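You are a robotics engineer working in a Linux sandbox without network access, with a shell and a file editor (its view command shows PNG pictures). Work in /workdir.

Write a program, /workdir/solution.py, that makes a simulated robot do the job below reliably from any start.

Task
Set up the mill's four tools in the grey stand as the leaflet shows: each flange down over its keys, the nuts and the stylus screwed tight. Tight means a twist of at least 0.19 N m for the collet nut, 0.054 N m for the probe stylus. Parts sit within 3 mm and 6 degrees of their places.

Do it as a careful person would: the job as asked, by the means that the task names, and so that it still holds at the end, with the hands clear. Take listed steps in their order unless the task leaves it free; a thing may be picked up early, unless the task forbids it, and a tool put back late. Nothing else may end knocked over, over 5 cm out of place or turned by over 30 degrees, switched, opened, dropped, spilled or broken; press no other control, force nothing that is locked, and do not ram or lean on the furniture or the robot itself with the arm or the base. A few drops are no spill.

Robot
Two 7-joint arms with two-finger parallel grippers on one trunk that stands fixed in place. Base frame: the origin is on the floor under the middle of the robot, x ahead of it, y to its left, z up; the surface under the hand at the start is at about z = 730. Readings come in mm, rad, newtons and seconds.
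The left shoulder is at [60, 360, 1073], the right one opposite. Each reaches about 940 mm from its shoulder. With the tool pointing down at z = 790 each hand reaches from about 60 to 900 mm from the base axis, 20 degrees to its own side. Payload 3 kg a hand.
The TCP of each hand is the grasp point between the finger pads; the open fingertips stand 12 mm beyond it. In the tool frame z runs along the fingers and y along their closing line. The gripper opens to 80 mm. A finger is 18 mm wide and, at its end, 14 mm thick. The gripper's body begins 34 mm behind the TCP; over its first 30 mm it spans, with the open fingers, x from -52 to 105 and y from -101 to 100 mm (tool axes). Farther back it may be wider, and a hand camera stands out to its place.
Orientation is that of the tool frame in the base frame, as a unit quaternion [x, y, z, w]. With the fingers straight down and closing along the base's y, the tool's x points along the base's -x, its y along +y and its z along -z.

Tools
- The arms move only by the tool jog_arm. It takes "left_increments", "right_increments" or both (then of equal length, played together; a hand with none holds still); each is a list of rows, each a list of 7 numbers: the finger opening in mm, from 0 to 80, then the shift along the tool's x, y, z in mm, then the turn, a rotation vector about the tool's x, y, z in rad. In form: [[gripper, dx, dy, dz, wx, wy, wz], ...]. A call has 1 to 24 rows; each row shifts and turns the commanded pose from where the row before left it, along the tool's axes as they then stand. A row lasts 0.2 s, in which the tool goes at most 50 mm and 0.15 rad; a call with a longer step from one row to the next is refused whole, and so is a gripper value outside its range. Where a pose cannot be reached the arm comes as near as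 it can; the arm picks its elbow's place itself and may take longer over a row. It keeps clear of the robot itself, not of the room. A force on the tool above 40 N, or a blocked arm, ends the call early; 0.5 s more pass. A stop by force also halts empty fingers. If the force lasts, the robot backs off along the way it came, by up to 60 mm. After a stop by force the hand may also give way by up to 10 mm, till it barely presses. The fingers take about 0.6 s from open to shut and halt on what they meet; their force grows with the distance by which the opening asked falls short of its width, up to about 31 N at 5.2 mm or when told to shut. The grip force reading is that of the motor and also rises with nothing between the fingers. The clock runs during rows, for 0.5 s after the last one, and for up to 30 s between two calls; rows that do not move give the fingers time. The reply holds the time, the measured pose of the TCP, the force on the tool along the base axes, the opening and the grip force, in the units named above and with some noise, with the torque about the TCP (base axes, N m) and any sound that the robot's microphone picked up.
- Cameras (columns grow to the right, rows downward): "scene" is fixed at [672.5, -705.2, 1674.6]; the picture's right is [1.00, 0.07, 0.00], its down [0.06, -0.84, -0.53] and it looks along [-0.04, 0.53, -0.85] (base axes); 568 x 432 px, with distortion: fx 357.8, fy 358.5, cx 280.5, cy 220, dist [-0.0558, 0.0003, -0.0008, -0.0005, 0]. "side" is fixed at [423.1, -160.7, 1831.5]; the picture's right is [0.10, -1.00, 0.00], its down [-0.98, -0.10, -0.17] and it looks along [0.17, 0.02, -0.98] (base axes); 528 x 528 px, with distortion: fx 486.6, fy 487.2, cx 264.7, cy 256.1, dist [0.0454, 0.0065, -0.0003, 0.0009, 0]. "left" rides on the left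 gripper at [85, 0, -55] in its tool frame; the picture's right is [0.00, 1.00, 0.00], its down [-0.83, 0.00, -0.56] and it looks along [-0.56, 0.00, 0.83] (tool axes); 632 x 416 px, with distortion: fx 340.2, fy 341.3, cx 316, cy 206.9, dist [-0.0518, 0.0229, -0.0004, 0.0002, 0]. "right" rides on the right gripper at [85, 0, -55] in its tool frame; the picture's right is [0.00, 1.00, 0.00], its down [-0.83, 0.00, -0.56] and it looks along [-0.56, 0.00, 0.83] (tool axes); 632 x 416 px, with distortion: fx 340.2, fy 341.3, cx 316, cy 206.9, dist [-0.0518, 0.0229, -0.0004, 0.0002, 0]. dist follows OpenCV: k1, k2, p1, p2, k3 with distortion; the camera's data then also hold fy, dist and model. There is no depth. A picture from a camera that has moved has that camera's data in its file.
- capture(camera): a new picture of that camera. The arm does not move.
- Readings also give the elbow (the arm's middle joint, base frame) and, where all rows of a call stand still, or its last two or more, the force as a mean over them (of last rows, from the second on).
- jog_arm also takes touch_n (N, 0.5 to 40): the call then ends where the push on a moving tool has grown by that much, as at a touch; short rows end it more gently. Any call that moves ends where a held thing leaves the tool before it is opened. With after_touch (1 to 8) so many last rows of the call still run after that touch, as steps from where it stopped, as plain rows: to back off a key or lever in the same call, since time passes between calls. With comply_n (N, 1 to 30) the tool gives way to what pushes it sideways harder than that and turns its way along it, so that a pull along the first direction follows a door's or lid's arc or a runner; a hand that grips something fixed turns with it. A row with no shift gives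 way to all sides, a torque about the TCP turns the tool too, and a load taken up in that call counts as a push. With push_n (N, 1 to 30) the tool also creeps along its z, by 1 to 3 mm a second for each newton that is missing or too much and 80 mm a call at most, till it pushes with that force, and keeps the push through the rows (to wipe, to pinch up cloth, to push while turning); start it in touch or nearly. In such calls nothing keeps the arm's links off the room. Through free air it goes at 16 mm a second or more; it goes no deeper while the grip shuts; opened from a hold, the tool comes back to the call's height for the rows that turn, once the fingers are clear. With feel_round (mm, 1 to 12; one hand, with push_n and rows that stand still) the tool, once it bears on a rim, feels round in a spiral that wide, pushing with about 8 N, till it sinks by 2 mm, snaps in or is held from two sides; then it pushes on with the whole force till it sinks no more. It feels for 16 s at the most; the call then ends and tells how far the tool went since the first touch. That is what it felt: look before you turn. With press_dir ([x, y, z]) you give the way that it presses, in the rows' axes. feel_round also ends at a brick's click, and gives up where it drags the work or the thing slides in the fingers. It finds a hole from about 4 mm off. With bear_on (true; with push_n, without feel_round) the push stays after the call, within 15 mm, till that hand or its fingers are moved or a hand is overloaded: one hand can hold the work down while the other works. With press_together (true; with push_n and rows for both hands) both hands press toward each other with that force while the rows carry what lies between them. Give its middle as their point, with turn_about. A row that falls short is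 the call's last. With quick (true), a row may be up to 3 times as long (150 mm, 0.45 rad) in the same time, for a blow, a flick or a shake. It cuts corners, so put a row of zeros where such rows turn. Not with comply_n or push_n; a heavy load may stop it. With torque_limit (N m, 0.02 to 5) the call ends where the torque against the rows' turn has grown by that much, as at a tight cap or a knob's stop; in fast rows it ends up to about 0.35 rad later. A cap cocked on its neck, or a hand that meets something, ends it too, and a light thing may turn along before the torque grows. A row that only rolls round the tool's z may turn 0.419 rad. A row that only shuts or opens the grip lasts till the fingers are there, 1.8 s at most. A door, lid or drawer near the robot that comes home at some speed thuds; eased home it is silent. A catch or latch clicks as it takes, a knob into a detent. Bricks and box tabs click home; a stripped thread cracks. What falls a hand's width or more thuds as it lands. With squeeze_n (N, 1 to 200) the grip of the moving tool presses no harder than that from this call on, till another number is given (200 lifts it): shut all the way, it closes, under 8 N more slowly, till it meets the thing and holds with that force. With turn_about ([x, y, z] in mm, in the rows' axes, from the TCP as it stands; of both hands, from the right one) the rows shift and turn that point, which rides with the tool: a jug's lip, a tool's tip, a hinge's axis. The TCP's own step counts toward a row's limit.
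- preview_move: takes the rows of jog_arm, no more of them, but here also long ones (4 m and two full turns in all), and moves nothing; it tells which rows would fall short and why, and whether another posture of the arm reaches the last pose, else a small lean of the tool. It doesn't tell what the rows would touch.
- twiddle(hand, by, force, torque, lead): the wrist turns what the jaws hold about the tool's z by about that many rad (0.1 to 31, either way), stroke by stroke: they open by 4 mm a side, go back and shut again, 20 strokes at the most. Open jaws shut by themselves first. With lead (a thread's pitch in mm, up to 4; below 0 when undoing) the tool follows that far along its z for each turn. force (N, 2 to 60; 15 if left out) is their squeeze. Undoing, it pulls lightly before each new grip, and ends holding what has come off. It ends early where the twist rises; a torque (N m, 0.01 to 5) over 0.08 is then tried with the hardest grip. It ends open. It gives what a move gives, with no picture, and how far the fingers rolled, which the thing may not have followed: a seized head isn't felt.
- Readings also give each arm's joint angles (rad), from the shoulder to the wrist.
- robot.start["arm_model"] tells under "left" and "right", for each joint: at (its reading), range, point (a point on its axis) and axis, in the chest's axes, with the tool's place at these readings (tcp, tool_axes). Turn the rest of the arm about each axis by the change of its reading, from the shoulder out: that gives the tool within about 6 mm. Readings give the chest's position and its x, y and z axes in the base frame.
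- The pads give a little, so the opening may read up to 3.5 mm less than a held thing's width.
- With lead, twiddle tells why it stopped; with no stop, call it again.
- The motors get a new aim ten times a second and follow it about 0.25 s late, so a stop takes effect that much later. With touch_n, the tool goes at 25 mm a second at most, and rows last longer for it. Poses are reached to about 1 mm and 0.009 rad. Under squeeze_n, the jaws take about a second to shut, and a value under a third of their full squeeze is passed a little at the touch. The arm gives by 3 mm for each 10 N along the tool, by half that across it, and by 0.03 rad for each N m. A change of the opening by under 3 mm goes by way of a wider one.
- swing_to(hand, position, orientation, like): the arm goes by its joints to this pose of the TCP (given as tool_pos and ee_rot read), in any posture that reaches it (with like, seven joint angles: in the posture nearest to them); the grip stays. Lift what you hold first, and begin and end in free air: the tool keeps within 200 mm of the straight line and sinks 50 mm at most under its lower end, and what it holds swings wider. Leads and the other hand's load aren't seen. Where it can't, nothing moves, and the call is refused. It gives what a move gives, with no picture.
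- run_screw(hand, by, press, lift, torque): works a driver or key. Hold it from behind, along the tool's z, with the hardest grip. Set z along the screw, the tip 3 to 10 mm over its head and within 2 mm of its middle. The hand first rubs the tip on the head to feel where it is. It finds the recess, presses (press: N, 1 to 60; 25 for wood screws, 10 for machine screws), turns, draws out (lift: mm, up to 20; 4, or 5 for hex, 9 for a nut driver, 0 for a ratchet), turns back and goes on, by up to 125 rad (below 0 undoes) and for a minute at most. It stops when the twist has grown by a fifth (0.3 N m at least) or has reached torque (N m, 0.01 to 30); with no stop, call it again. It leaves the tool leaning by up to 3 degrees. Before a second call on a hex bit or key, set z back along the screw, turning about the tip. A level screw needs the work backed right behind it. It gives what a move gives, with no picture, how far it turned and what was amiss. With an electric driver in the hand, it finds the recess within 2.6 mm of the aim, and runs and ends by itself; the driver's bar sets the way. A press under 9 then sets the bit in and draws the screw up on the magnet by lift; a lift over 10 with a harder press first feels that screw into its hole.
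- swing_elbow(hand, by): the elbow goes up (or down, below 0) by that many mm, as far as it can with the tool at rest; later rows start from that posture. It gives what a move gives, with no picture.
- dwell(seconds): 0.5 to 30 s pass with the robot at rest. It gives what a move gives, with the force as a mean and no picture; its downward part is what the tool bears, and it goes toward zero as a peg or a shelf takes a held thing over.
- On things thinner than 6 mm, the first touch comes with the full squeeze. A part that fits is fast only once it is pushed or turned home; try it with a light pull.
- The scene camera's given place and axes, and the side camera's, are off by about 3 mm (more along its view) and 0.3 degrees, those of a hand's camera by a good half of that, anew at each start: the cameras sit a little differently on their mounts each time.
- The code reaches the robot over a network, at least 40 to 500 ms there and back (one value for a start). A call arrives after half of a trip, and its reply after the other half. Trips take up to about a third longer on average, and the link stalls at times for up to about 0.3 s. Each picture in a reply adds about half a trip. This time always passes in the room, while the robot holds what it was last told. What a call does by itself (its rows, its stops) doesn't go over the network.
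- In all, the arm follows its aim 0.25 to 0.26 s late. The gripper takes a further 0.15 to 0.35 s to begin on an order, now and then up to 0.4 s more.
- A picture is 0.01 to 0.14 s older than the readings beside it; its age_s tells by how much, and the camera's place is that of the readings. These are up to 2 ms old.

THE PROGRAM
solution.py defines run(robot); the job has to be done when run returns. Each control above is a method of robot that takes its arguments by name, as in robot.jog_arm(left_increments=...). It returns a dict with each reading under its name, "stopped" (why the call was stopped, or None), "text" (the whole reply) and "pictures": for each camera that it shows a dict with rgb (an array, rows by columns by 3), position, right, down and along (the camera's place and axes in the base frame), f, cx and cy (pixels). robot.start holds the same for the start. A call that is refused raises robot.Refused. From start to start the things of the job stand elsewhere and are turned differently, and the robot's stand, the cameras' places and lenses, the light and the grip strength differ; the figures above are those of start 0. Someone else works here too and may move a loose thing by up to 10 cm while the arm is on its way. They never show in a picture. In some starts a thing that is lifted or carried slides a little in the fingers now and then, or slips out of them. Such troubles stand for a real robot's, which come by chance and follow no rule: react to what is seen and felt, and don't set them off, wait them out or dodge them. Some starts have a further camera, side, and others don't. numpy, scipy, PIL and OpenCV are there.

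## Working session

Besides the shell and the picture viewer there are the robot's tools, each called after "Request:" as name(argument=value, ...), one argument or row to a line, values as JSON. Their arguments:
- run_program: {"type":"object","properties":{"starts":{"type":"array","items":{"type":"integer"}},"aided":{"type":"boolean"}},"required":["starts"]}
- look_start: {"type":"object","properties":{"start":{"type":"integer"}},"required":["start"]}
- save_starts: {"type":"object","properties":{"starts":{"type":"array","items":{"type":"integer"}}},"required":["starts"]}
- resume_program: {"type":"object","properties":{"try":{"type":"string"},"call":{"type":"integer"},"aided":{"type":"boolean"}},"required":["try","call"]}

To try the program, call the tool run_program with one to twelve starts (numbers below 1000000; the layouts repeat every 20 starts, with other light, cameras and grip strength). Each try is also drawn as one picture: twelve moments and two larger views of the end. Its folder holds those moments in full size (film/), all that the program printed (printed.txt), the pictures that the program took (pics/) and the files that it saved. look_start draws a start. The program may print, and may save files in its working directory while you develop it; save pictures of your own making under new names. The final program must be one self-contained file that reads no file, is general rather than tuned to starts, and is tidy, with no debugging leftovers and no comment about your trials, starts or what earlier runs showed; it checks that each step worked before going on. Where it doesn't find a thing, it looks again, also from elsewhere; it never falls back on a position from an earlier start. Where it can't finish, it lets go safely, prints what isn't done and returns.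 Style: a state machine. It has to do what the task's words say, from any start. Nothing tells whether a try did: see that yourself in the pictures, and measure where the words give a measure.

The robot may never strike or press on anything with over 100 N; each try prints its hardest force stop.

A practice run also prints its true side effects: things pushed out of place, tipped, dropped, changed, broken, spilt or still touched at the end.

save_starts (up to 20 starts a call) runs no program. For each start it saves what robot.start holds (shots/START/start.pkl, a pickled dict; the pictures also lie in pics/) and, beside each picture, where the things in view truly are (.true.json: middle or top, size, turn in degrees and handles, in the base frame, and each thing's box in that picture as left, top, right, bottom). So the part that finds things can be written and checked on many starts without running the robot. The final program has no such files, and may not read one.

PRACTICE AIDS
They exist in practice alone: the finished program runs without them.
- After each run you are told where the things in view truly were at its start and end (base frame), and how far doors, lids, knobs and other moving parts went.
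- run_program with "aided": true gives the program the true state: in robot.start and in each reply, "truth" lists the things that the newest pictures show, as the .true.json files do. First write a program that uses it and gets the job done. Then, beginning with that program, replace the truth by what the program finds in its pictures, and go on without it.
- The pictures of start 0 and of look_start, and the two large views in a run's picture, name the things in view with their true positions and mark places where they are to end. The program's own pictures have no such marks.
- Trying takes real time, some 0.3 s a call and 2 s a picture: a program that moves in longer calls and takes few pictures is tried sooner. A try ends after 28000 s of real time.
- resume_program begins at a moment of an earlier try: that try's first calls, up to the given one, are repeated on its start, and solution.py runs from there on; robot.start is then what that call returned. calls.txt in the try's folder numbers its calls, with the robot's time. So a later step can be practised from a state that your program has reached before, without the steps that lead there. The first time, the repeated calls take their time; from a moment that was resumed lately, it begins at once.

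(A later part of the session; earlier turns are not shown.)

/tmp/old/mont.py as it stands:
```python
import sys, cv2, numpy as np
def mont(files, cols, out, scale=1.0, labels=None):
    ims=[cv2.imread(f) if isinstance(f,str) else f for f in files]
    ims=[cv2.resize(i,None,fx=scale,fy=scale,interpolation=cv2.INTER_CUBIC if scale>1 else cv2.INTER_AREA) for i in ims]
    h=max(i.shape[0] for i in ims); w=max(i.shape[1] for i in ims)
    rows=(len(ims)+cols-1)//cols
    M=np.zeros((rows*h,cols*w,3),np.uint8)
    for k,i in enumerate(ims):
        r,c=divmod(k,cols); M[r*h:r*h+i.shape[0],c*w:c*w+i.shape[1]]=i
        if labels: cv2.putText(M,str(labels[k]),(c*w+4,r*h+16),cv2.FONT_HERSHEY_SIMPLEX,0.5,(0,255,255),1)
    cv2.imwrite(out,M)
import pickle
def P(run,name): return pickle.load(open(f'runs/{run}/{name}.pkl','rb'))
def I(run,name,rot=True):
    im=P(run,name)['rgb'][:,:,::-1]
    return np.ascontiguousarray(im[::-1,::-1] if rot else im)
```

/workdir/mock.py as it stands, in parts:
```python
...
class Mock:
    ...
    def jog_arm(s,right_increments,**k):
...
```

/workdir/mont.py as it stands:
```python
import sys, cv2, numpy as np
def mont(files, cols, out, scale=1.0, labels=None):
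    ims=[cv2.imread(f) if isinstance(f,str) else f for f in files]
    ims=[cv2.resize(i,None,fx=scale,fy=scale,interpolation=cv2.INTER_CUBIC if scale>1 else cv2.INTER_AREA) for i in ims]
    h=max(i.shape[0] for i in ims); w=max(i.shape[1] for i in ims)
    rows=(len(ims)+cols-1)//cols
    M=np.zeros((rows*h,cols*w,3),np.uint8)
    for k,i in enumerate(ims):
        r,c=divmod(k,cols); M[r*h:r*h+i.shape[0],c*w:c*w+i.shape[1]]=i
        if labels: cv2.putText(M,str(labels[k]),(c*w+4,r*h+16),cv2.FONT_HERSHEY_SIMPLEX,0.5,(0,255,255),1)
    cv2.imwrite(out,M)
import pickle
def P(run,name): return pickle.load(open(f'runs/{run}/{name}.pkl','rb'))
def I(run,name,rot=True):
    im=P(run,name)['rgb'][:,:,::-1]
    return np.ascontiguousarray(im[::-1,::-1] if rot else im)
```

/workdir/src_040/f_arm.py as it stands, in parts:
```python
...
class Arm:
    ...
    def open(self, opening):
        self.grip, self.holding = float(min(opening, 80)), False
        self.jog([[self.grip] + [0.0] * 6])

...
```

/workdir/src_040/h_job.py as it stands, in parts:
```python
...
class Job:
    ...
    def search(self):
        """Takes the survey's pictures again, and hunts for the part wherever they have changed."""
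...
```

View /workdir/v/s119.png

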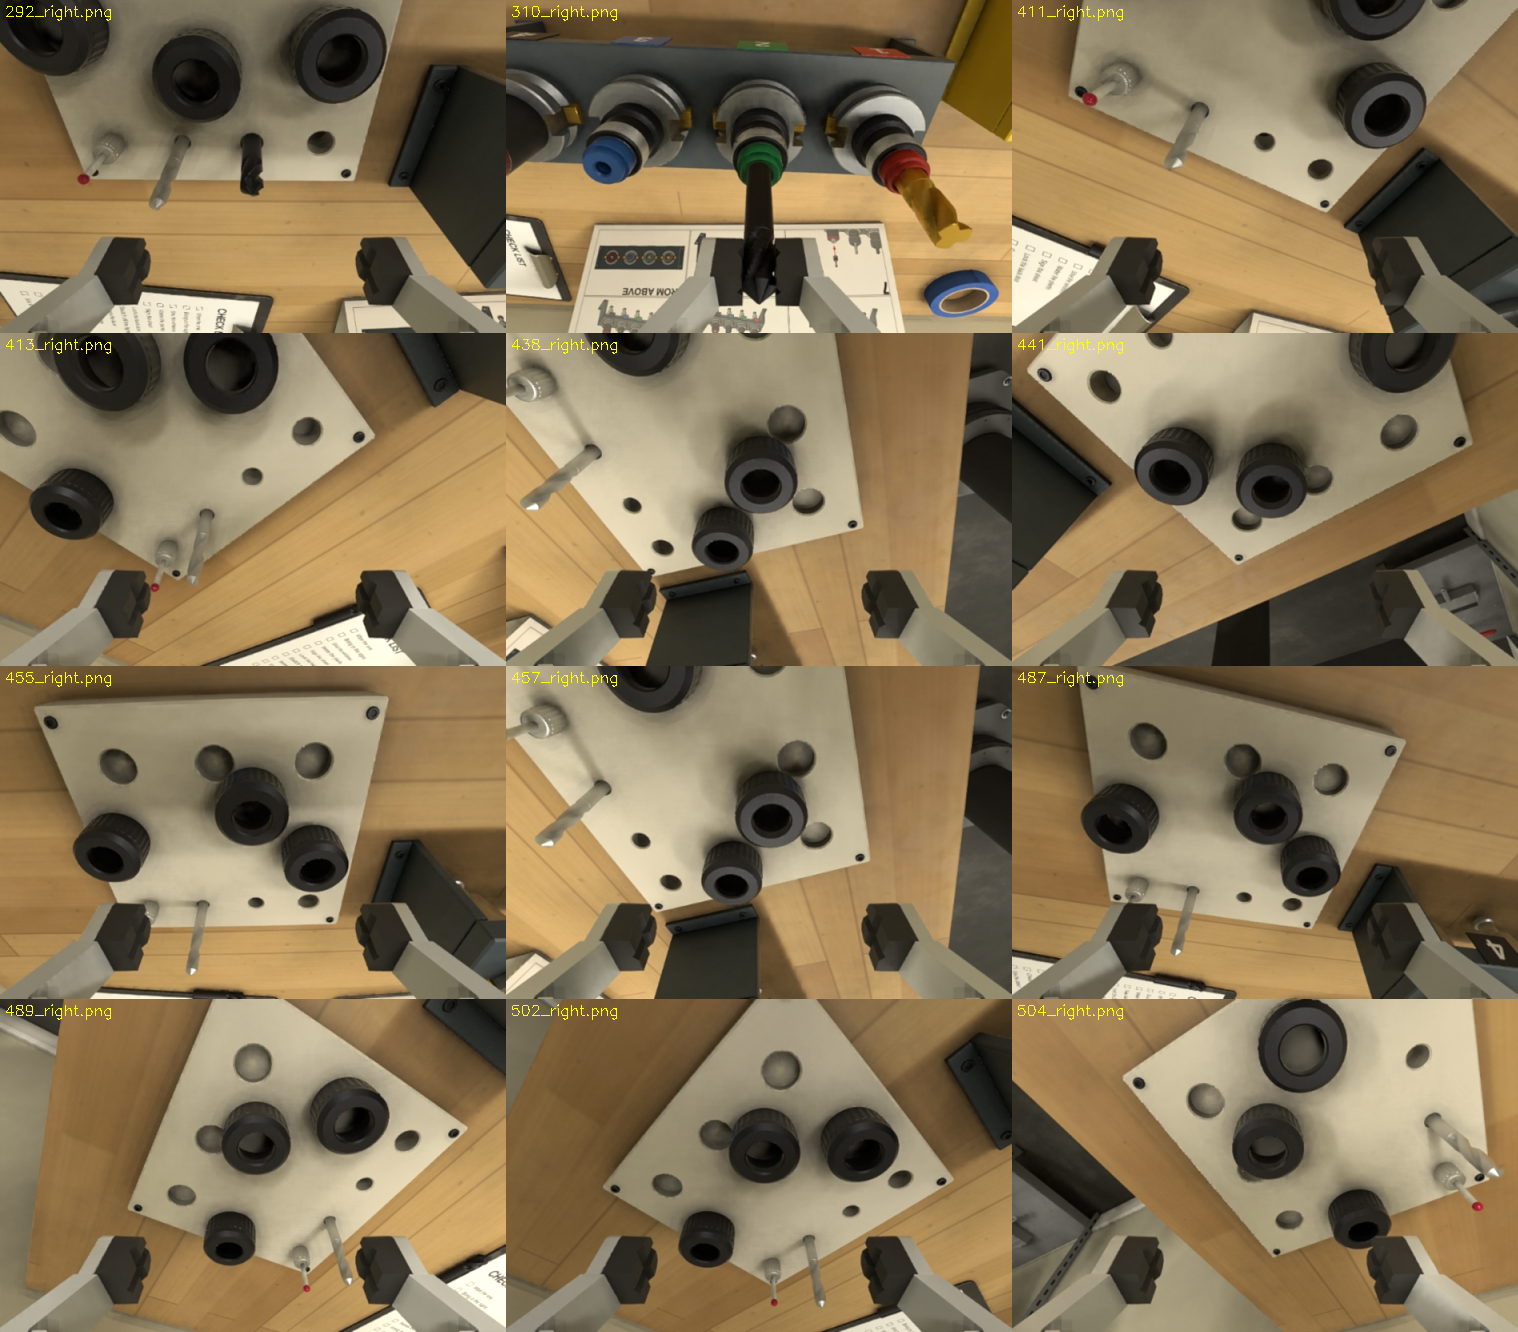

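```bash
cd /workdir && cat > solution.py <<'E'
import numpy as np
from scipy.spatial.transform import Rotation
def run(robot):
    s=robot.start
    print({k:s[k] for k in ('right_tool_pos','right_ee_rot','right_force','right_ft_torque','right_opening')})
    r=robot.capture(camera='right')
    for t in r.get('truth') or []:
        if 'chamfer' in t['name'] or 'medium' in t['name']: print(t)
    for step in range(3):
        r=robot.jog_arm(right_increments=[[0,0,0,1.5,0,0,0]]*3,touch_n=8)
        print({k:r[k] for k in ('right_tool_pos','right_force','right_ft_torque','right_opening','stopped')})
E
```

```text
(no output)
```

Request:
resume_program(
  try="040_start119",
  call=270,
  aided=true,
)

```text
start 119: the program ran to its end; ended at 454 s after 4 calls; force stops 0; side effects: tl bit1 is still touched; picture: runs/041_start119/film.png
truly, at the start (base frame, mm): collet chuck middle [559.0, 173.0, 808.0], turned -65.0 degrees; large collet middle [547.0, -512.0, 763.0], turned -90.0 degrees; end mill middle [667.0, -446.0, 771.0], turned -90.0 degrees; collet chuck middle [559.0, 91.0, 808.0], turned -125.0 degrees; medium collet middle [547.0, -570.0, 763.0], turned -90.0 degrees; chamfer mill middle [667.0, -490.0, 769.0], turned -90.0 degrees; collet chuck middle [641.0, 91.0, 808.0], turned -30.0 degrees; small collet middle [547.0, -454.0, 763.0], turned -90.0 degrees; twist drill middle [667.0, -534.0, 774.0], turned -90.0 degrees; touch probe middle [641.0, 173.0, 818.0], turned -75.0 degrees; collet nut middle [611.0, -450.0, 766.0], turned -94.0 degrees; collet nut middle [622.0, -517.0, 766.0], turned -85.0 degrees; collet nut middle [598.0, -583.0, 766.0], turned -93.0 degrees; probe stylus middle [667.0, -578.0, 771.0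], turned -90.0 degrees; setting block middle [730.0, 418.0, 748.0], turned 0.0 degrees; toe strap middle [581.0, 433.0, 737.0], turned 3.0 degrees
truly, at the end (base frame, mm): collet chuck middle [670.0, -231.0, 808.0], turned -90.0 degrees; large collet middle [670.0, -67.0, 878.0], turned -111.0 degrees; end mill middle [670.0, -67.0, 897.0], turned -121.0 degrees; collet chuck middle [670.0, -148.0, 808.0], turned -90.0 degrees; medium collet middle [670.0, -148.0, 878.0], turned -107.0 degrees; chamfer mill middle [670.0, -148.0, 929.0], turned -118.0 degrees; collet chuck middle [670.0, -67.0, 808.0], turned -90.0 degrees; small collet middle [670.0, -231.0, 878.0], turned -107.0 degrees; twist drill middle [667.0, -534.0, 774.0], turned -90.0 degrees; touch probe middle [670.0, -313.0, 818.0], turned -90.0 degrees; collet nut middle [611.0, -450.0, 766.0], turned -94.0 degrees; collet nut middle [622.0, -517.0, 766.0], turned -85.0 degrees; collet nut middle [598.0, -583.0, 766.0], turned -93.0 degrees; probe stylus middle [667.0, -578.0, 771.0], turned -90.0 degrees; leaflet middle [971.0, -164.0, 863.0], turned -87.0 degrees; toe strap middle [581.0, 505.0, 737.0], turned -2.0 degrees
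{'right_tool_pos': [668.8, -148.5, 955.4], 'right_ee_rot': [-0.024, 1.0, -0.001, -0.002], 'right_force': [0.6, 0.7, -0.1], 'right_ft_torque': [0.03, -0.01, -0.01], 'right_opening': 11.3}
{'name': 'medium collet', 'centre': [670.0, -148.0, 878.0], 'size': [25.0, 25.0, 35.0], 'yaw': -107.0, 'tilt': 0, 'foot_top_z': [860.0, 895.0]}
{'name': 'chamfer mill', 'centre': [667.0, -149.0, 930.0], 'size': [12.0, 12.0, 70.0], 'yaw': -117.0, 'tilt': 1, 'foot_top_z': [895.0, 965.0]}
{'right_tool_pos': [669.2, -147.8, 955.2], 'right_force': [-1.1, -1.1, 7.1], 'right_ft_torque': [-0.04, 0.09, 0.0], 'right_opening': 11.3, 'stopped': None}
{'right_tool_pos': [671.2, -147.6, 955.1], 'right_force': [0.3, -0.7, 11.3], 'right_ft_torque': [-0.03, 0.08, 0.03], 'right_opening': 11.3, 'stopped': None}
{'right_tool_pos': [672.3, -147.5, 954.0], 'right_force': [2.0, -1.4, 19.2], 'right_ft_torque': [-0.08, 0.07, 0.02], 'right_opening': 11.4, 'stopped': None}
```

```bash
cd /workdir && cp solution_040.py solution.py
```

```text
(no output)
```

```bash
cd /workdir && grep -l "does not go in" runs/0[2-4]*/printed.txt | while read f; do echo $f $(grep "does not go in" $f | tr '\n' ';'); done; python - <<'E'
import glob,re,collections,numpy as np
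cnt=collections.defaultdict(list)
for f in sorted(glob.glob('runs/02[4-9]*/log.txt')+glob.glob('runs/03[0-6]*/log.txt')):
    k=None;L=[]
    for l in open(f):
        m=re.search(r"STATE (\w+) \('([a-z ]+)'",l)
        if m:
            if k and L: cnt[k.split()[-1]].append((len(L),L[-1][0],(np.array(L[-1][1])-L[0][1]).round(1)[:2].tolist(),f[5:16]))
            k=m[2] if m[1]=='insert' else None;L=[]
        m=re.match(r"\s+entered (\w+) \[(.*?)\]",l)
        if m and k: L.append((m[1],[float(x) for x in m[2].split()]))
for k,v in cnt.items(): print(k,len(v),'more than one probe:',[x for x in v if x[0]>1])
E
```

```text
runs/020_start21/printed.txt Trouble in insert (nut): it does not go in;Trouble in insert (nut): it does not go in;Trouble in insert (nut): it does not go in;Trouble in insert (nut): it does not go in;Trouble in insert (nut): it does not go in;Trouble in insert (nut): it does not go in;Trouble in insert (nut): it does not go in;Trouble in insert (nut): it does not go in;Trouble in insert (nut): it does not go in;Trouble in insert (nut): it does not go in;Trouble in insert (nut): it does not go in;Trouble in insert (nut): it does not go in;Trouble in insert (nut): it does not go in;
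runs/031_start45/printed.txt Trouble in insert (nut): it does not go in;
runs/031_start46/printed.txt Trouble in insert (stylus): it does not go in;
runs/040_start119/printed.txt Trouble in insert (chamfer mill): it does not go in;
chuck 186 more than one probe: []
probe 63 more than one probe: []
collet 180 more than one probe: [(5, 'True', [-1.2, 0.0], '031_start46')]
mill 124 more than one probe: [(4, 'True', [-0.6, 1.0], '025_start71'), (5, 'True', [-1.2, 0.0], '028_start41'), (7, 'True', [0.6, -1.0], '030_start42'), (5, 'True', [-1.2, 0.0], '031_start42'), (2, 'True', [1.2, 0.0], '032_start91'), (5, 'True', [-1.2, 0.0], '032_start95'), (8, 'True', [2.4, 0.0], '032_start99'), (5, 'True', [-1.2, 0.0], '032_start99'), (4, 'True', [-0.6, 1.0], '036_start11')]
drill 55 more than one probe: [(5, 'True', [-1.2, 0.0], '030_start40'), (2, 'True', [1.2, 0.0], '032_start91'), (4, 'True', [-0.6, 1.0], '032_start98')]
nut 179 more than one probe: [(31, 'True', [3.2, -1.5], '031_start45'), (31, 'False', [3.2, -1.5], '031_start45'), (2, 'True', [1.2, 0.0], '031_start45')]
stylus 62 more than one probe: [(5, 'True', [-1.2, 0.0], '025_start72'), (3, 'True', [0.6, 1.0], '026_start77'), (4, 'True', [-0.6, 1.1], '028_start43'), (31, 'False', [3.2, -1.5], '031_start46')]
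```

```bash
cd /workdir && cmp solution.py runs/040_start123/solution.py && echo "solution.py is the tested file" && python - <<'E'
import cv2
from mont import mont
ns=[n for n in range(112,124)]
ims=[cv2.imread(f'runs/040_start{n}/film.png')[600:1000,656:1264] for n in ns]
mont(ims,3,'v/ends040.png',0.85,ns)
E
grep -c slipped runs/040_start*/printed.txt | tr '\n' ' '; echo; grep -l "Not done" runs/040_start*/printed.txt
```

```text
solution.py is the tested file
runs/040_start112/printed.txt:1 runs/040_start113/printed.txt:0 runs/040_start114/printed.txt:0 runs/040_start115/printed.txt:0 runs/040_start116/printed.txt:1 runs/040_start117/printed.txt:0 runs/040_start118/printed.txt:0 runs/040_start119/printed.txt:1 runs/040_start120/printed.txt:0 runs/040_start121/printed.txt:5 runs/040_start122/printed.txt:2 runs/040_start123/printed.txt:0 
runs/040_start119/printed.txt
```

View /workdir/v/ends040.png

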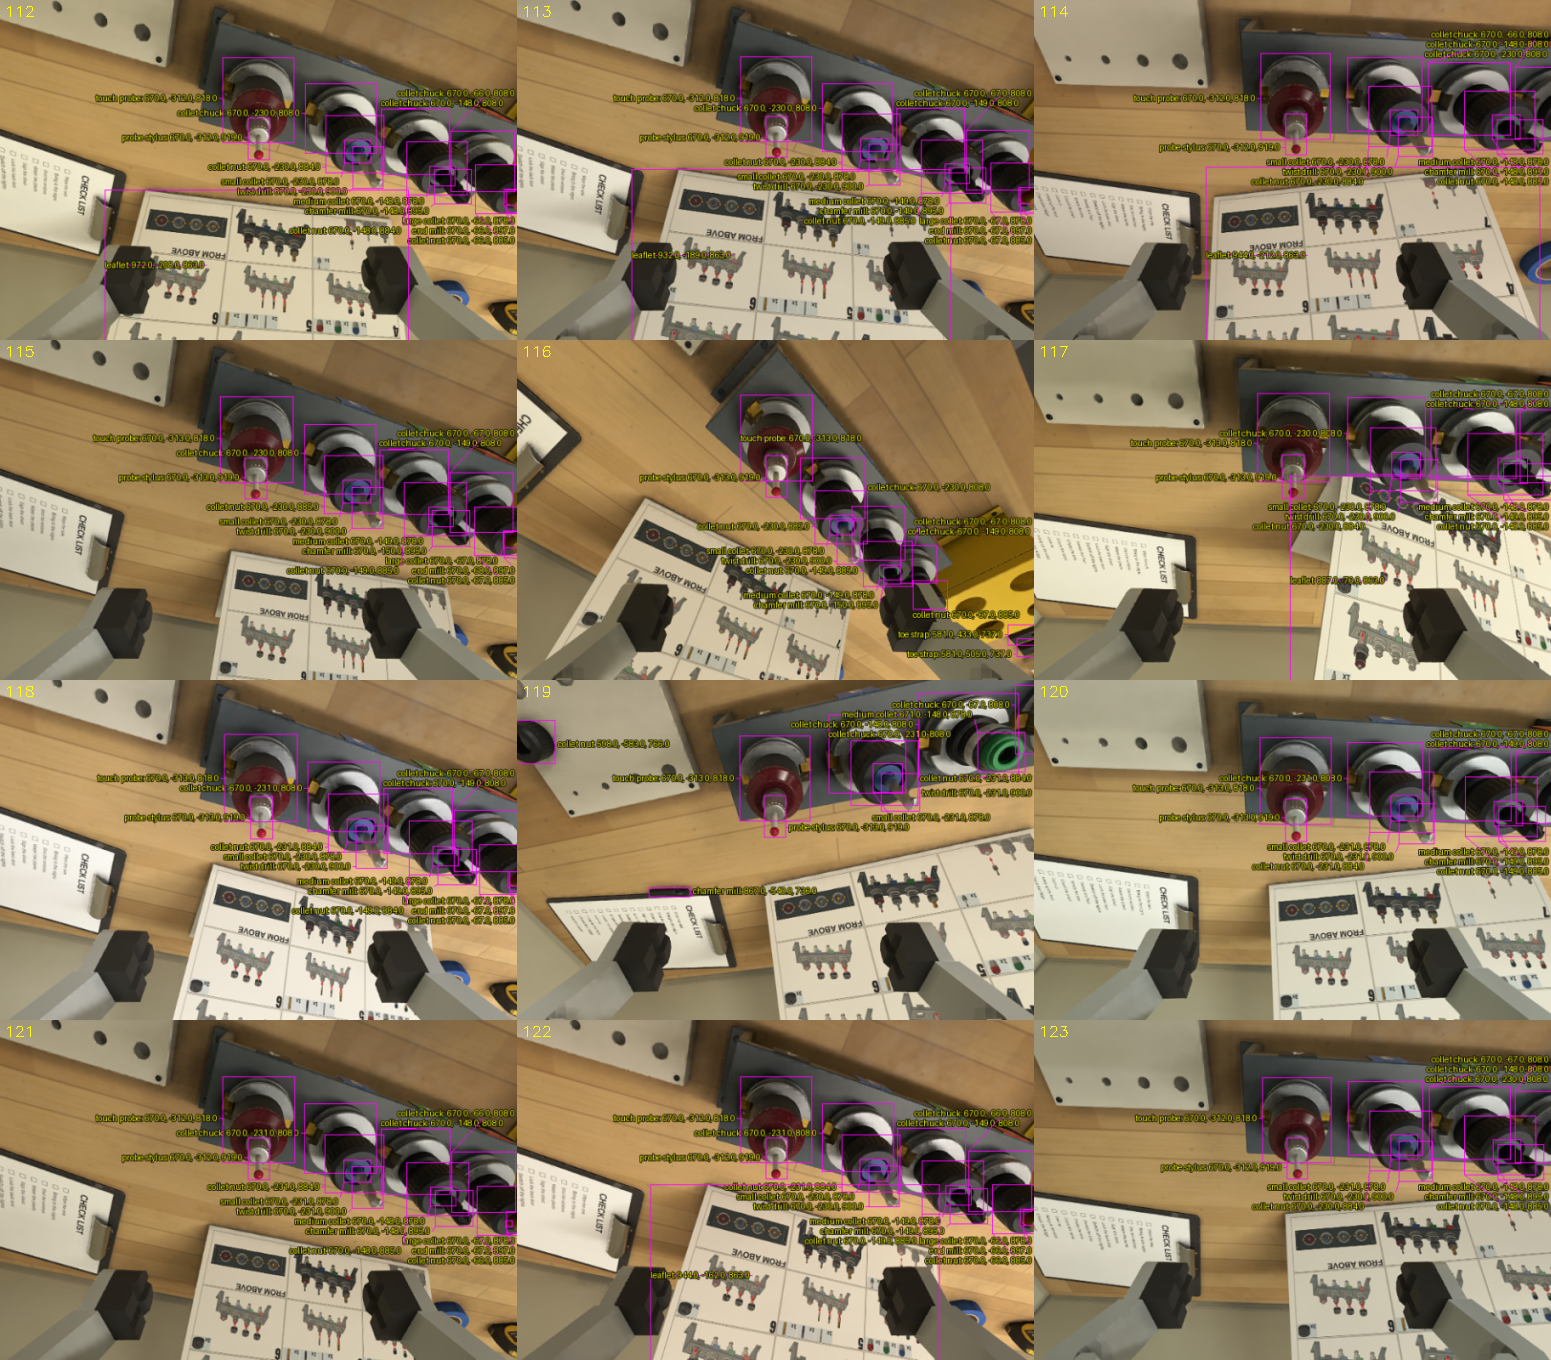

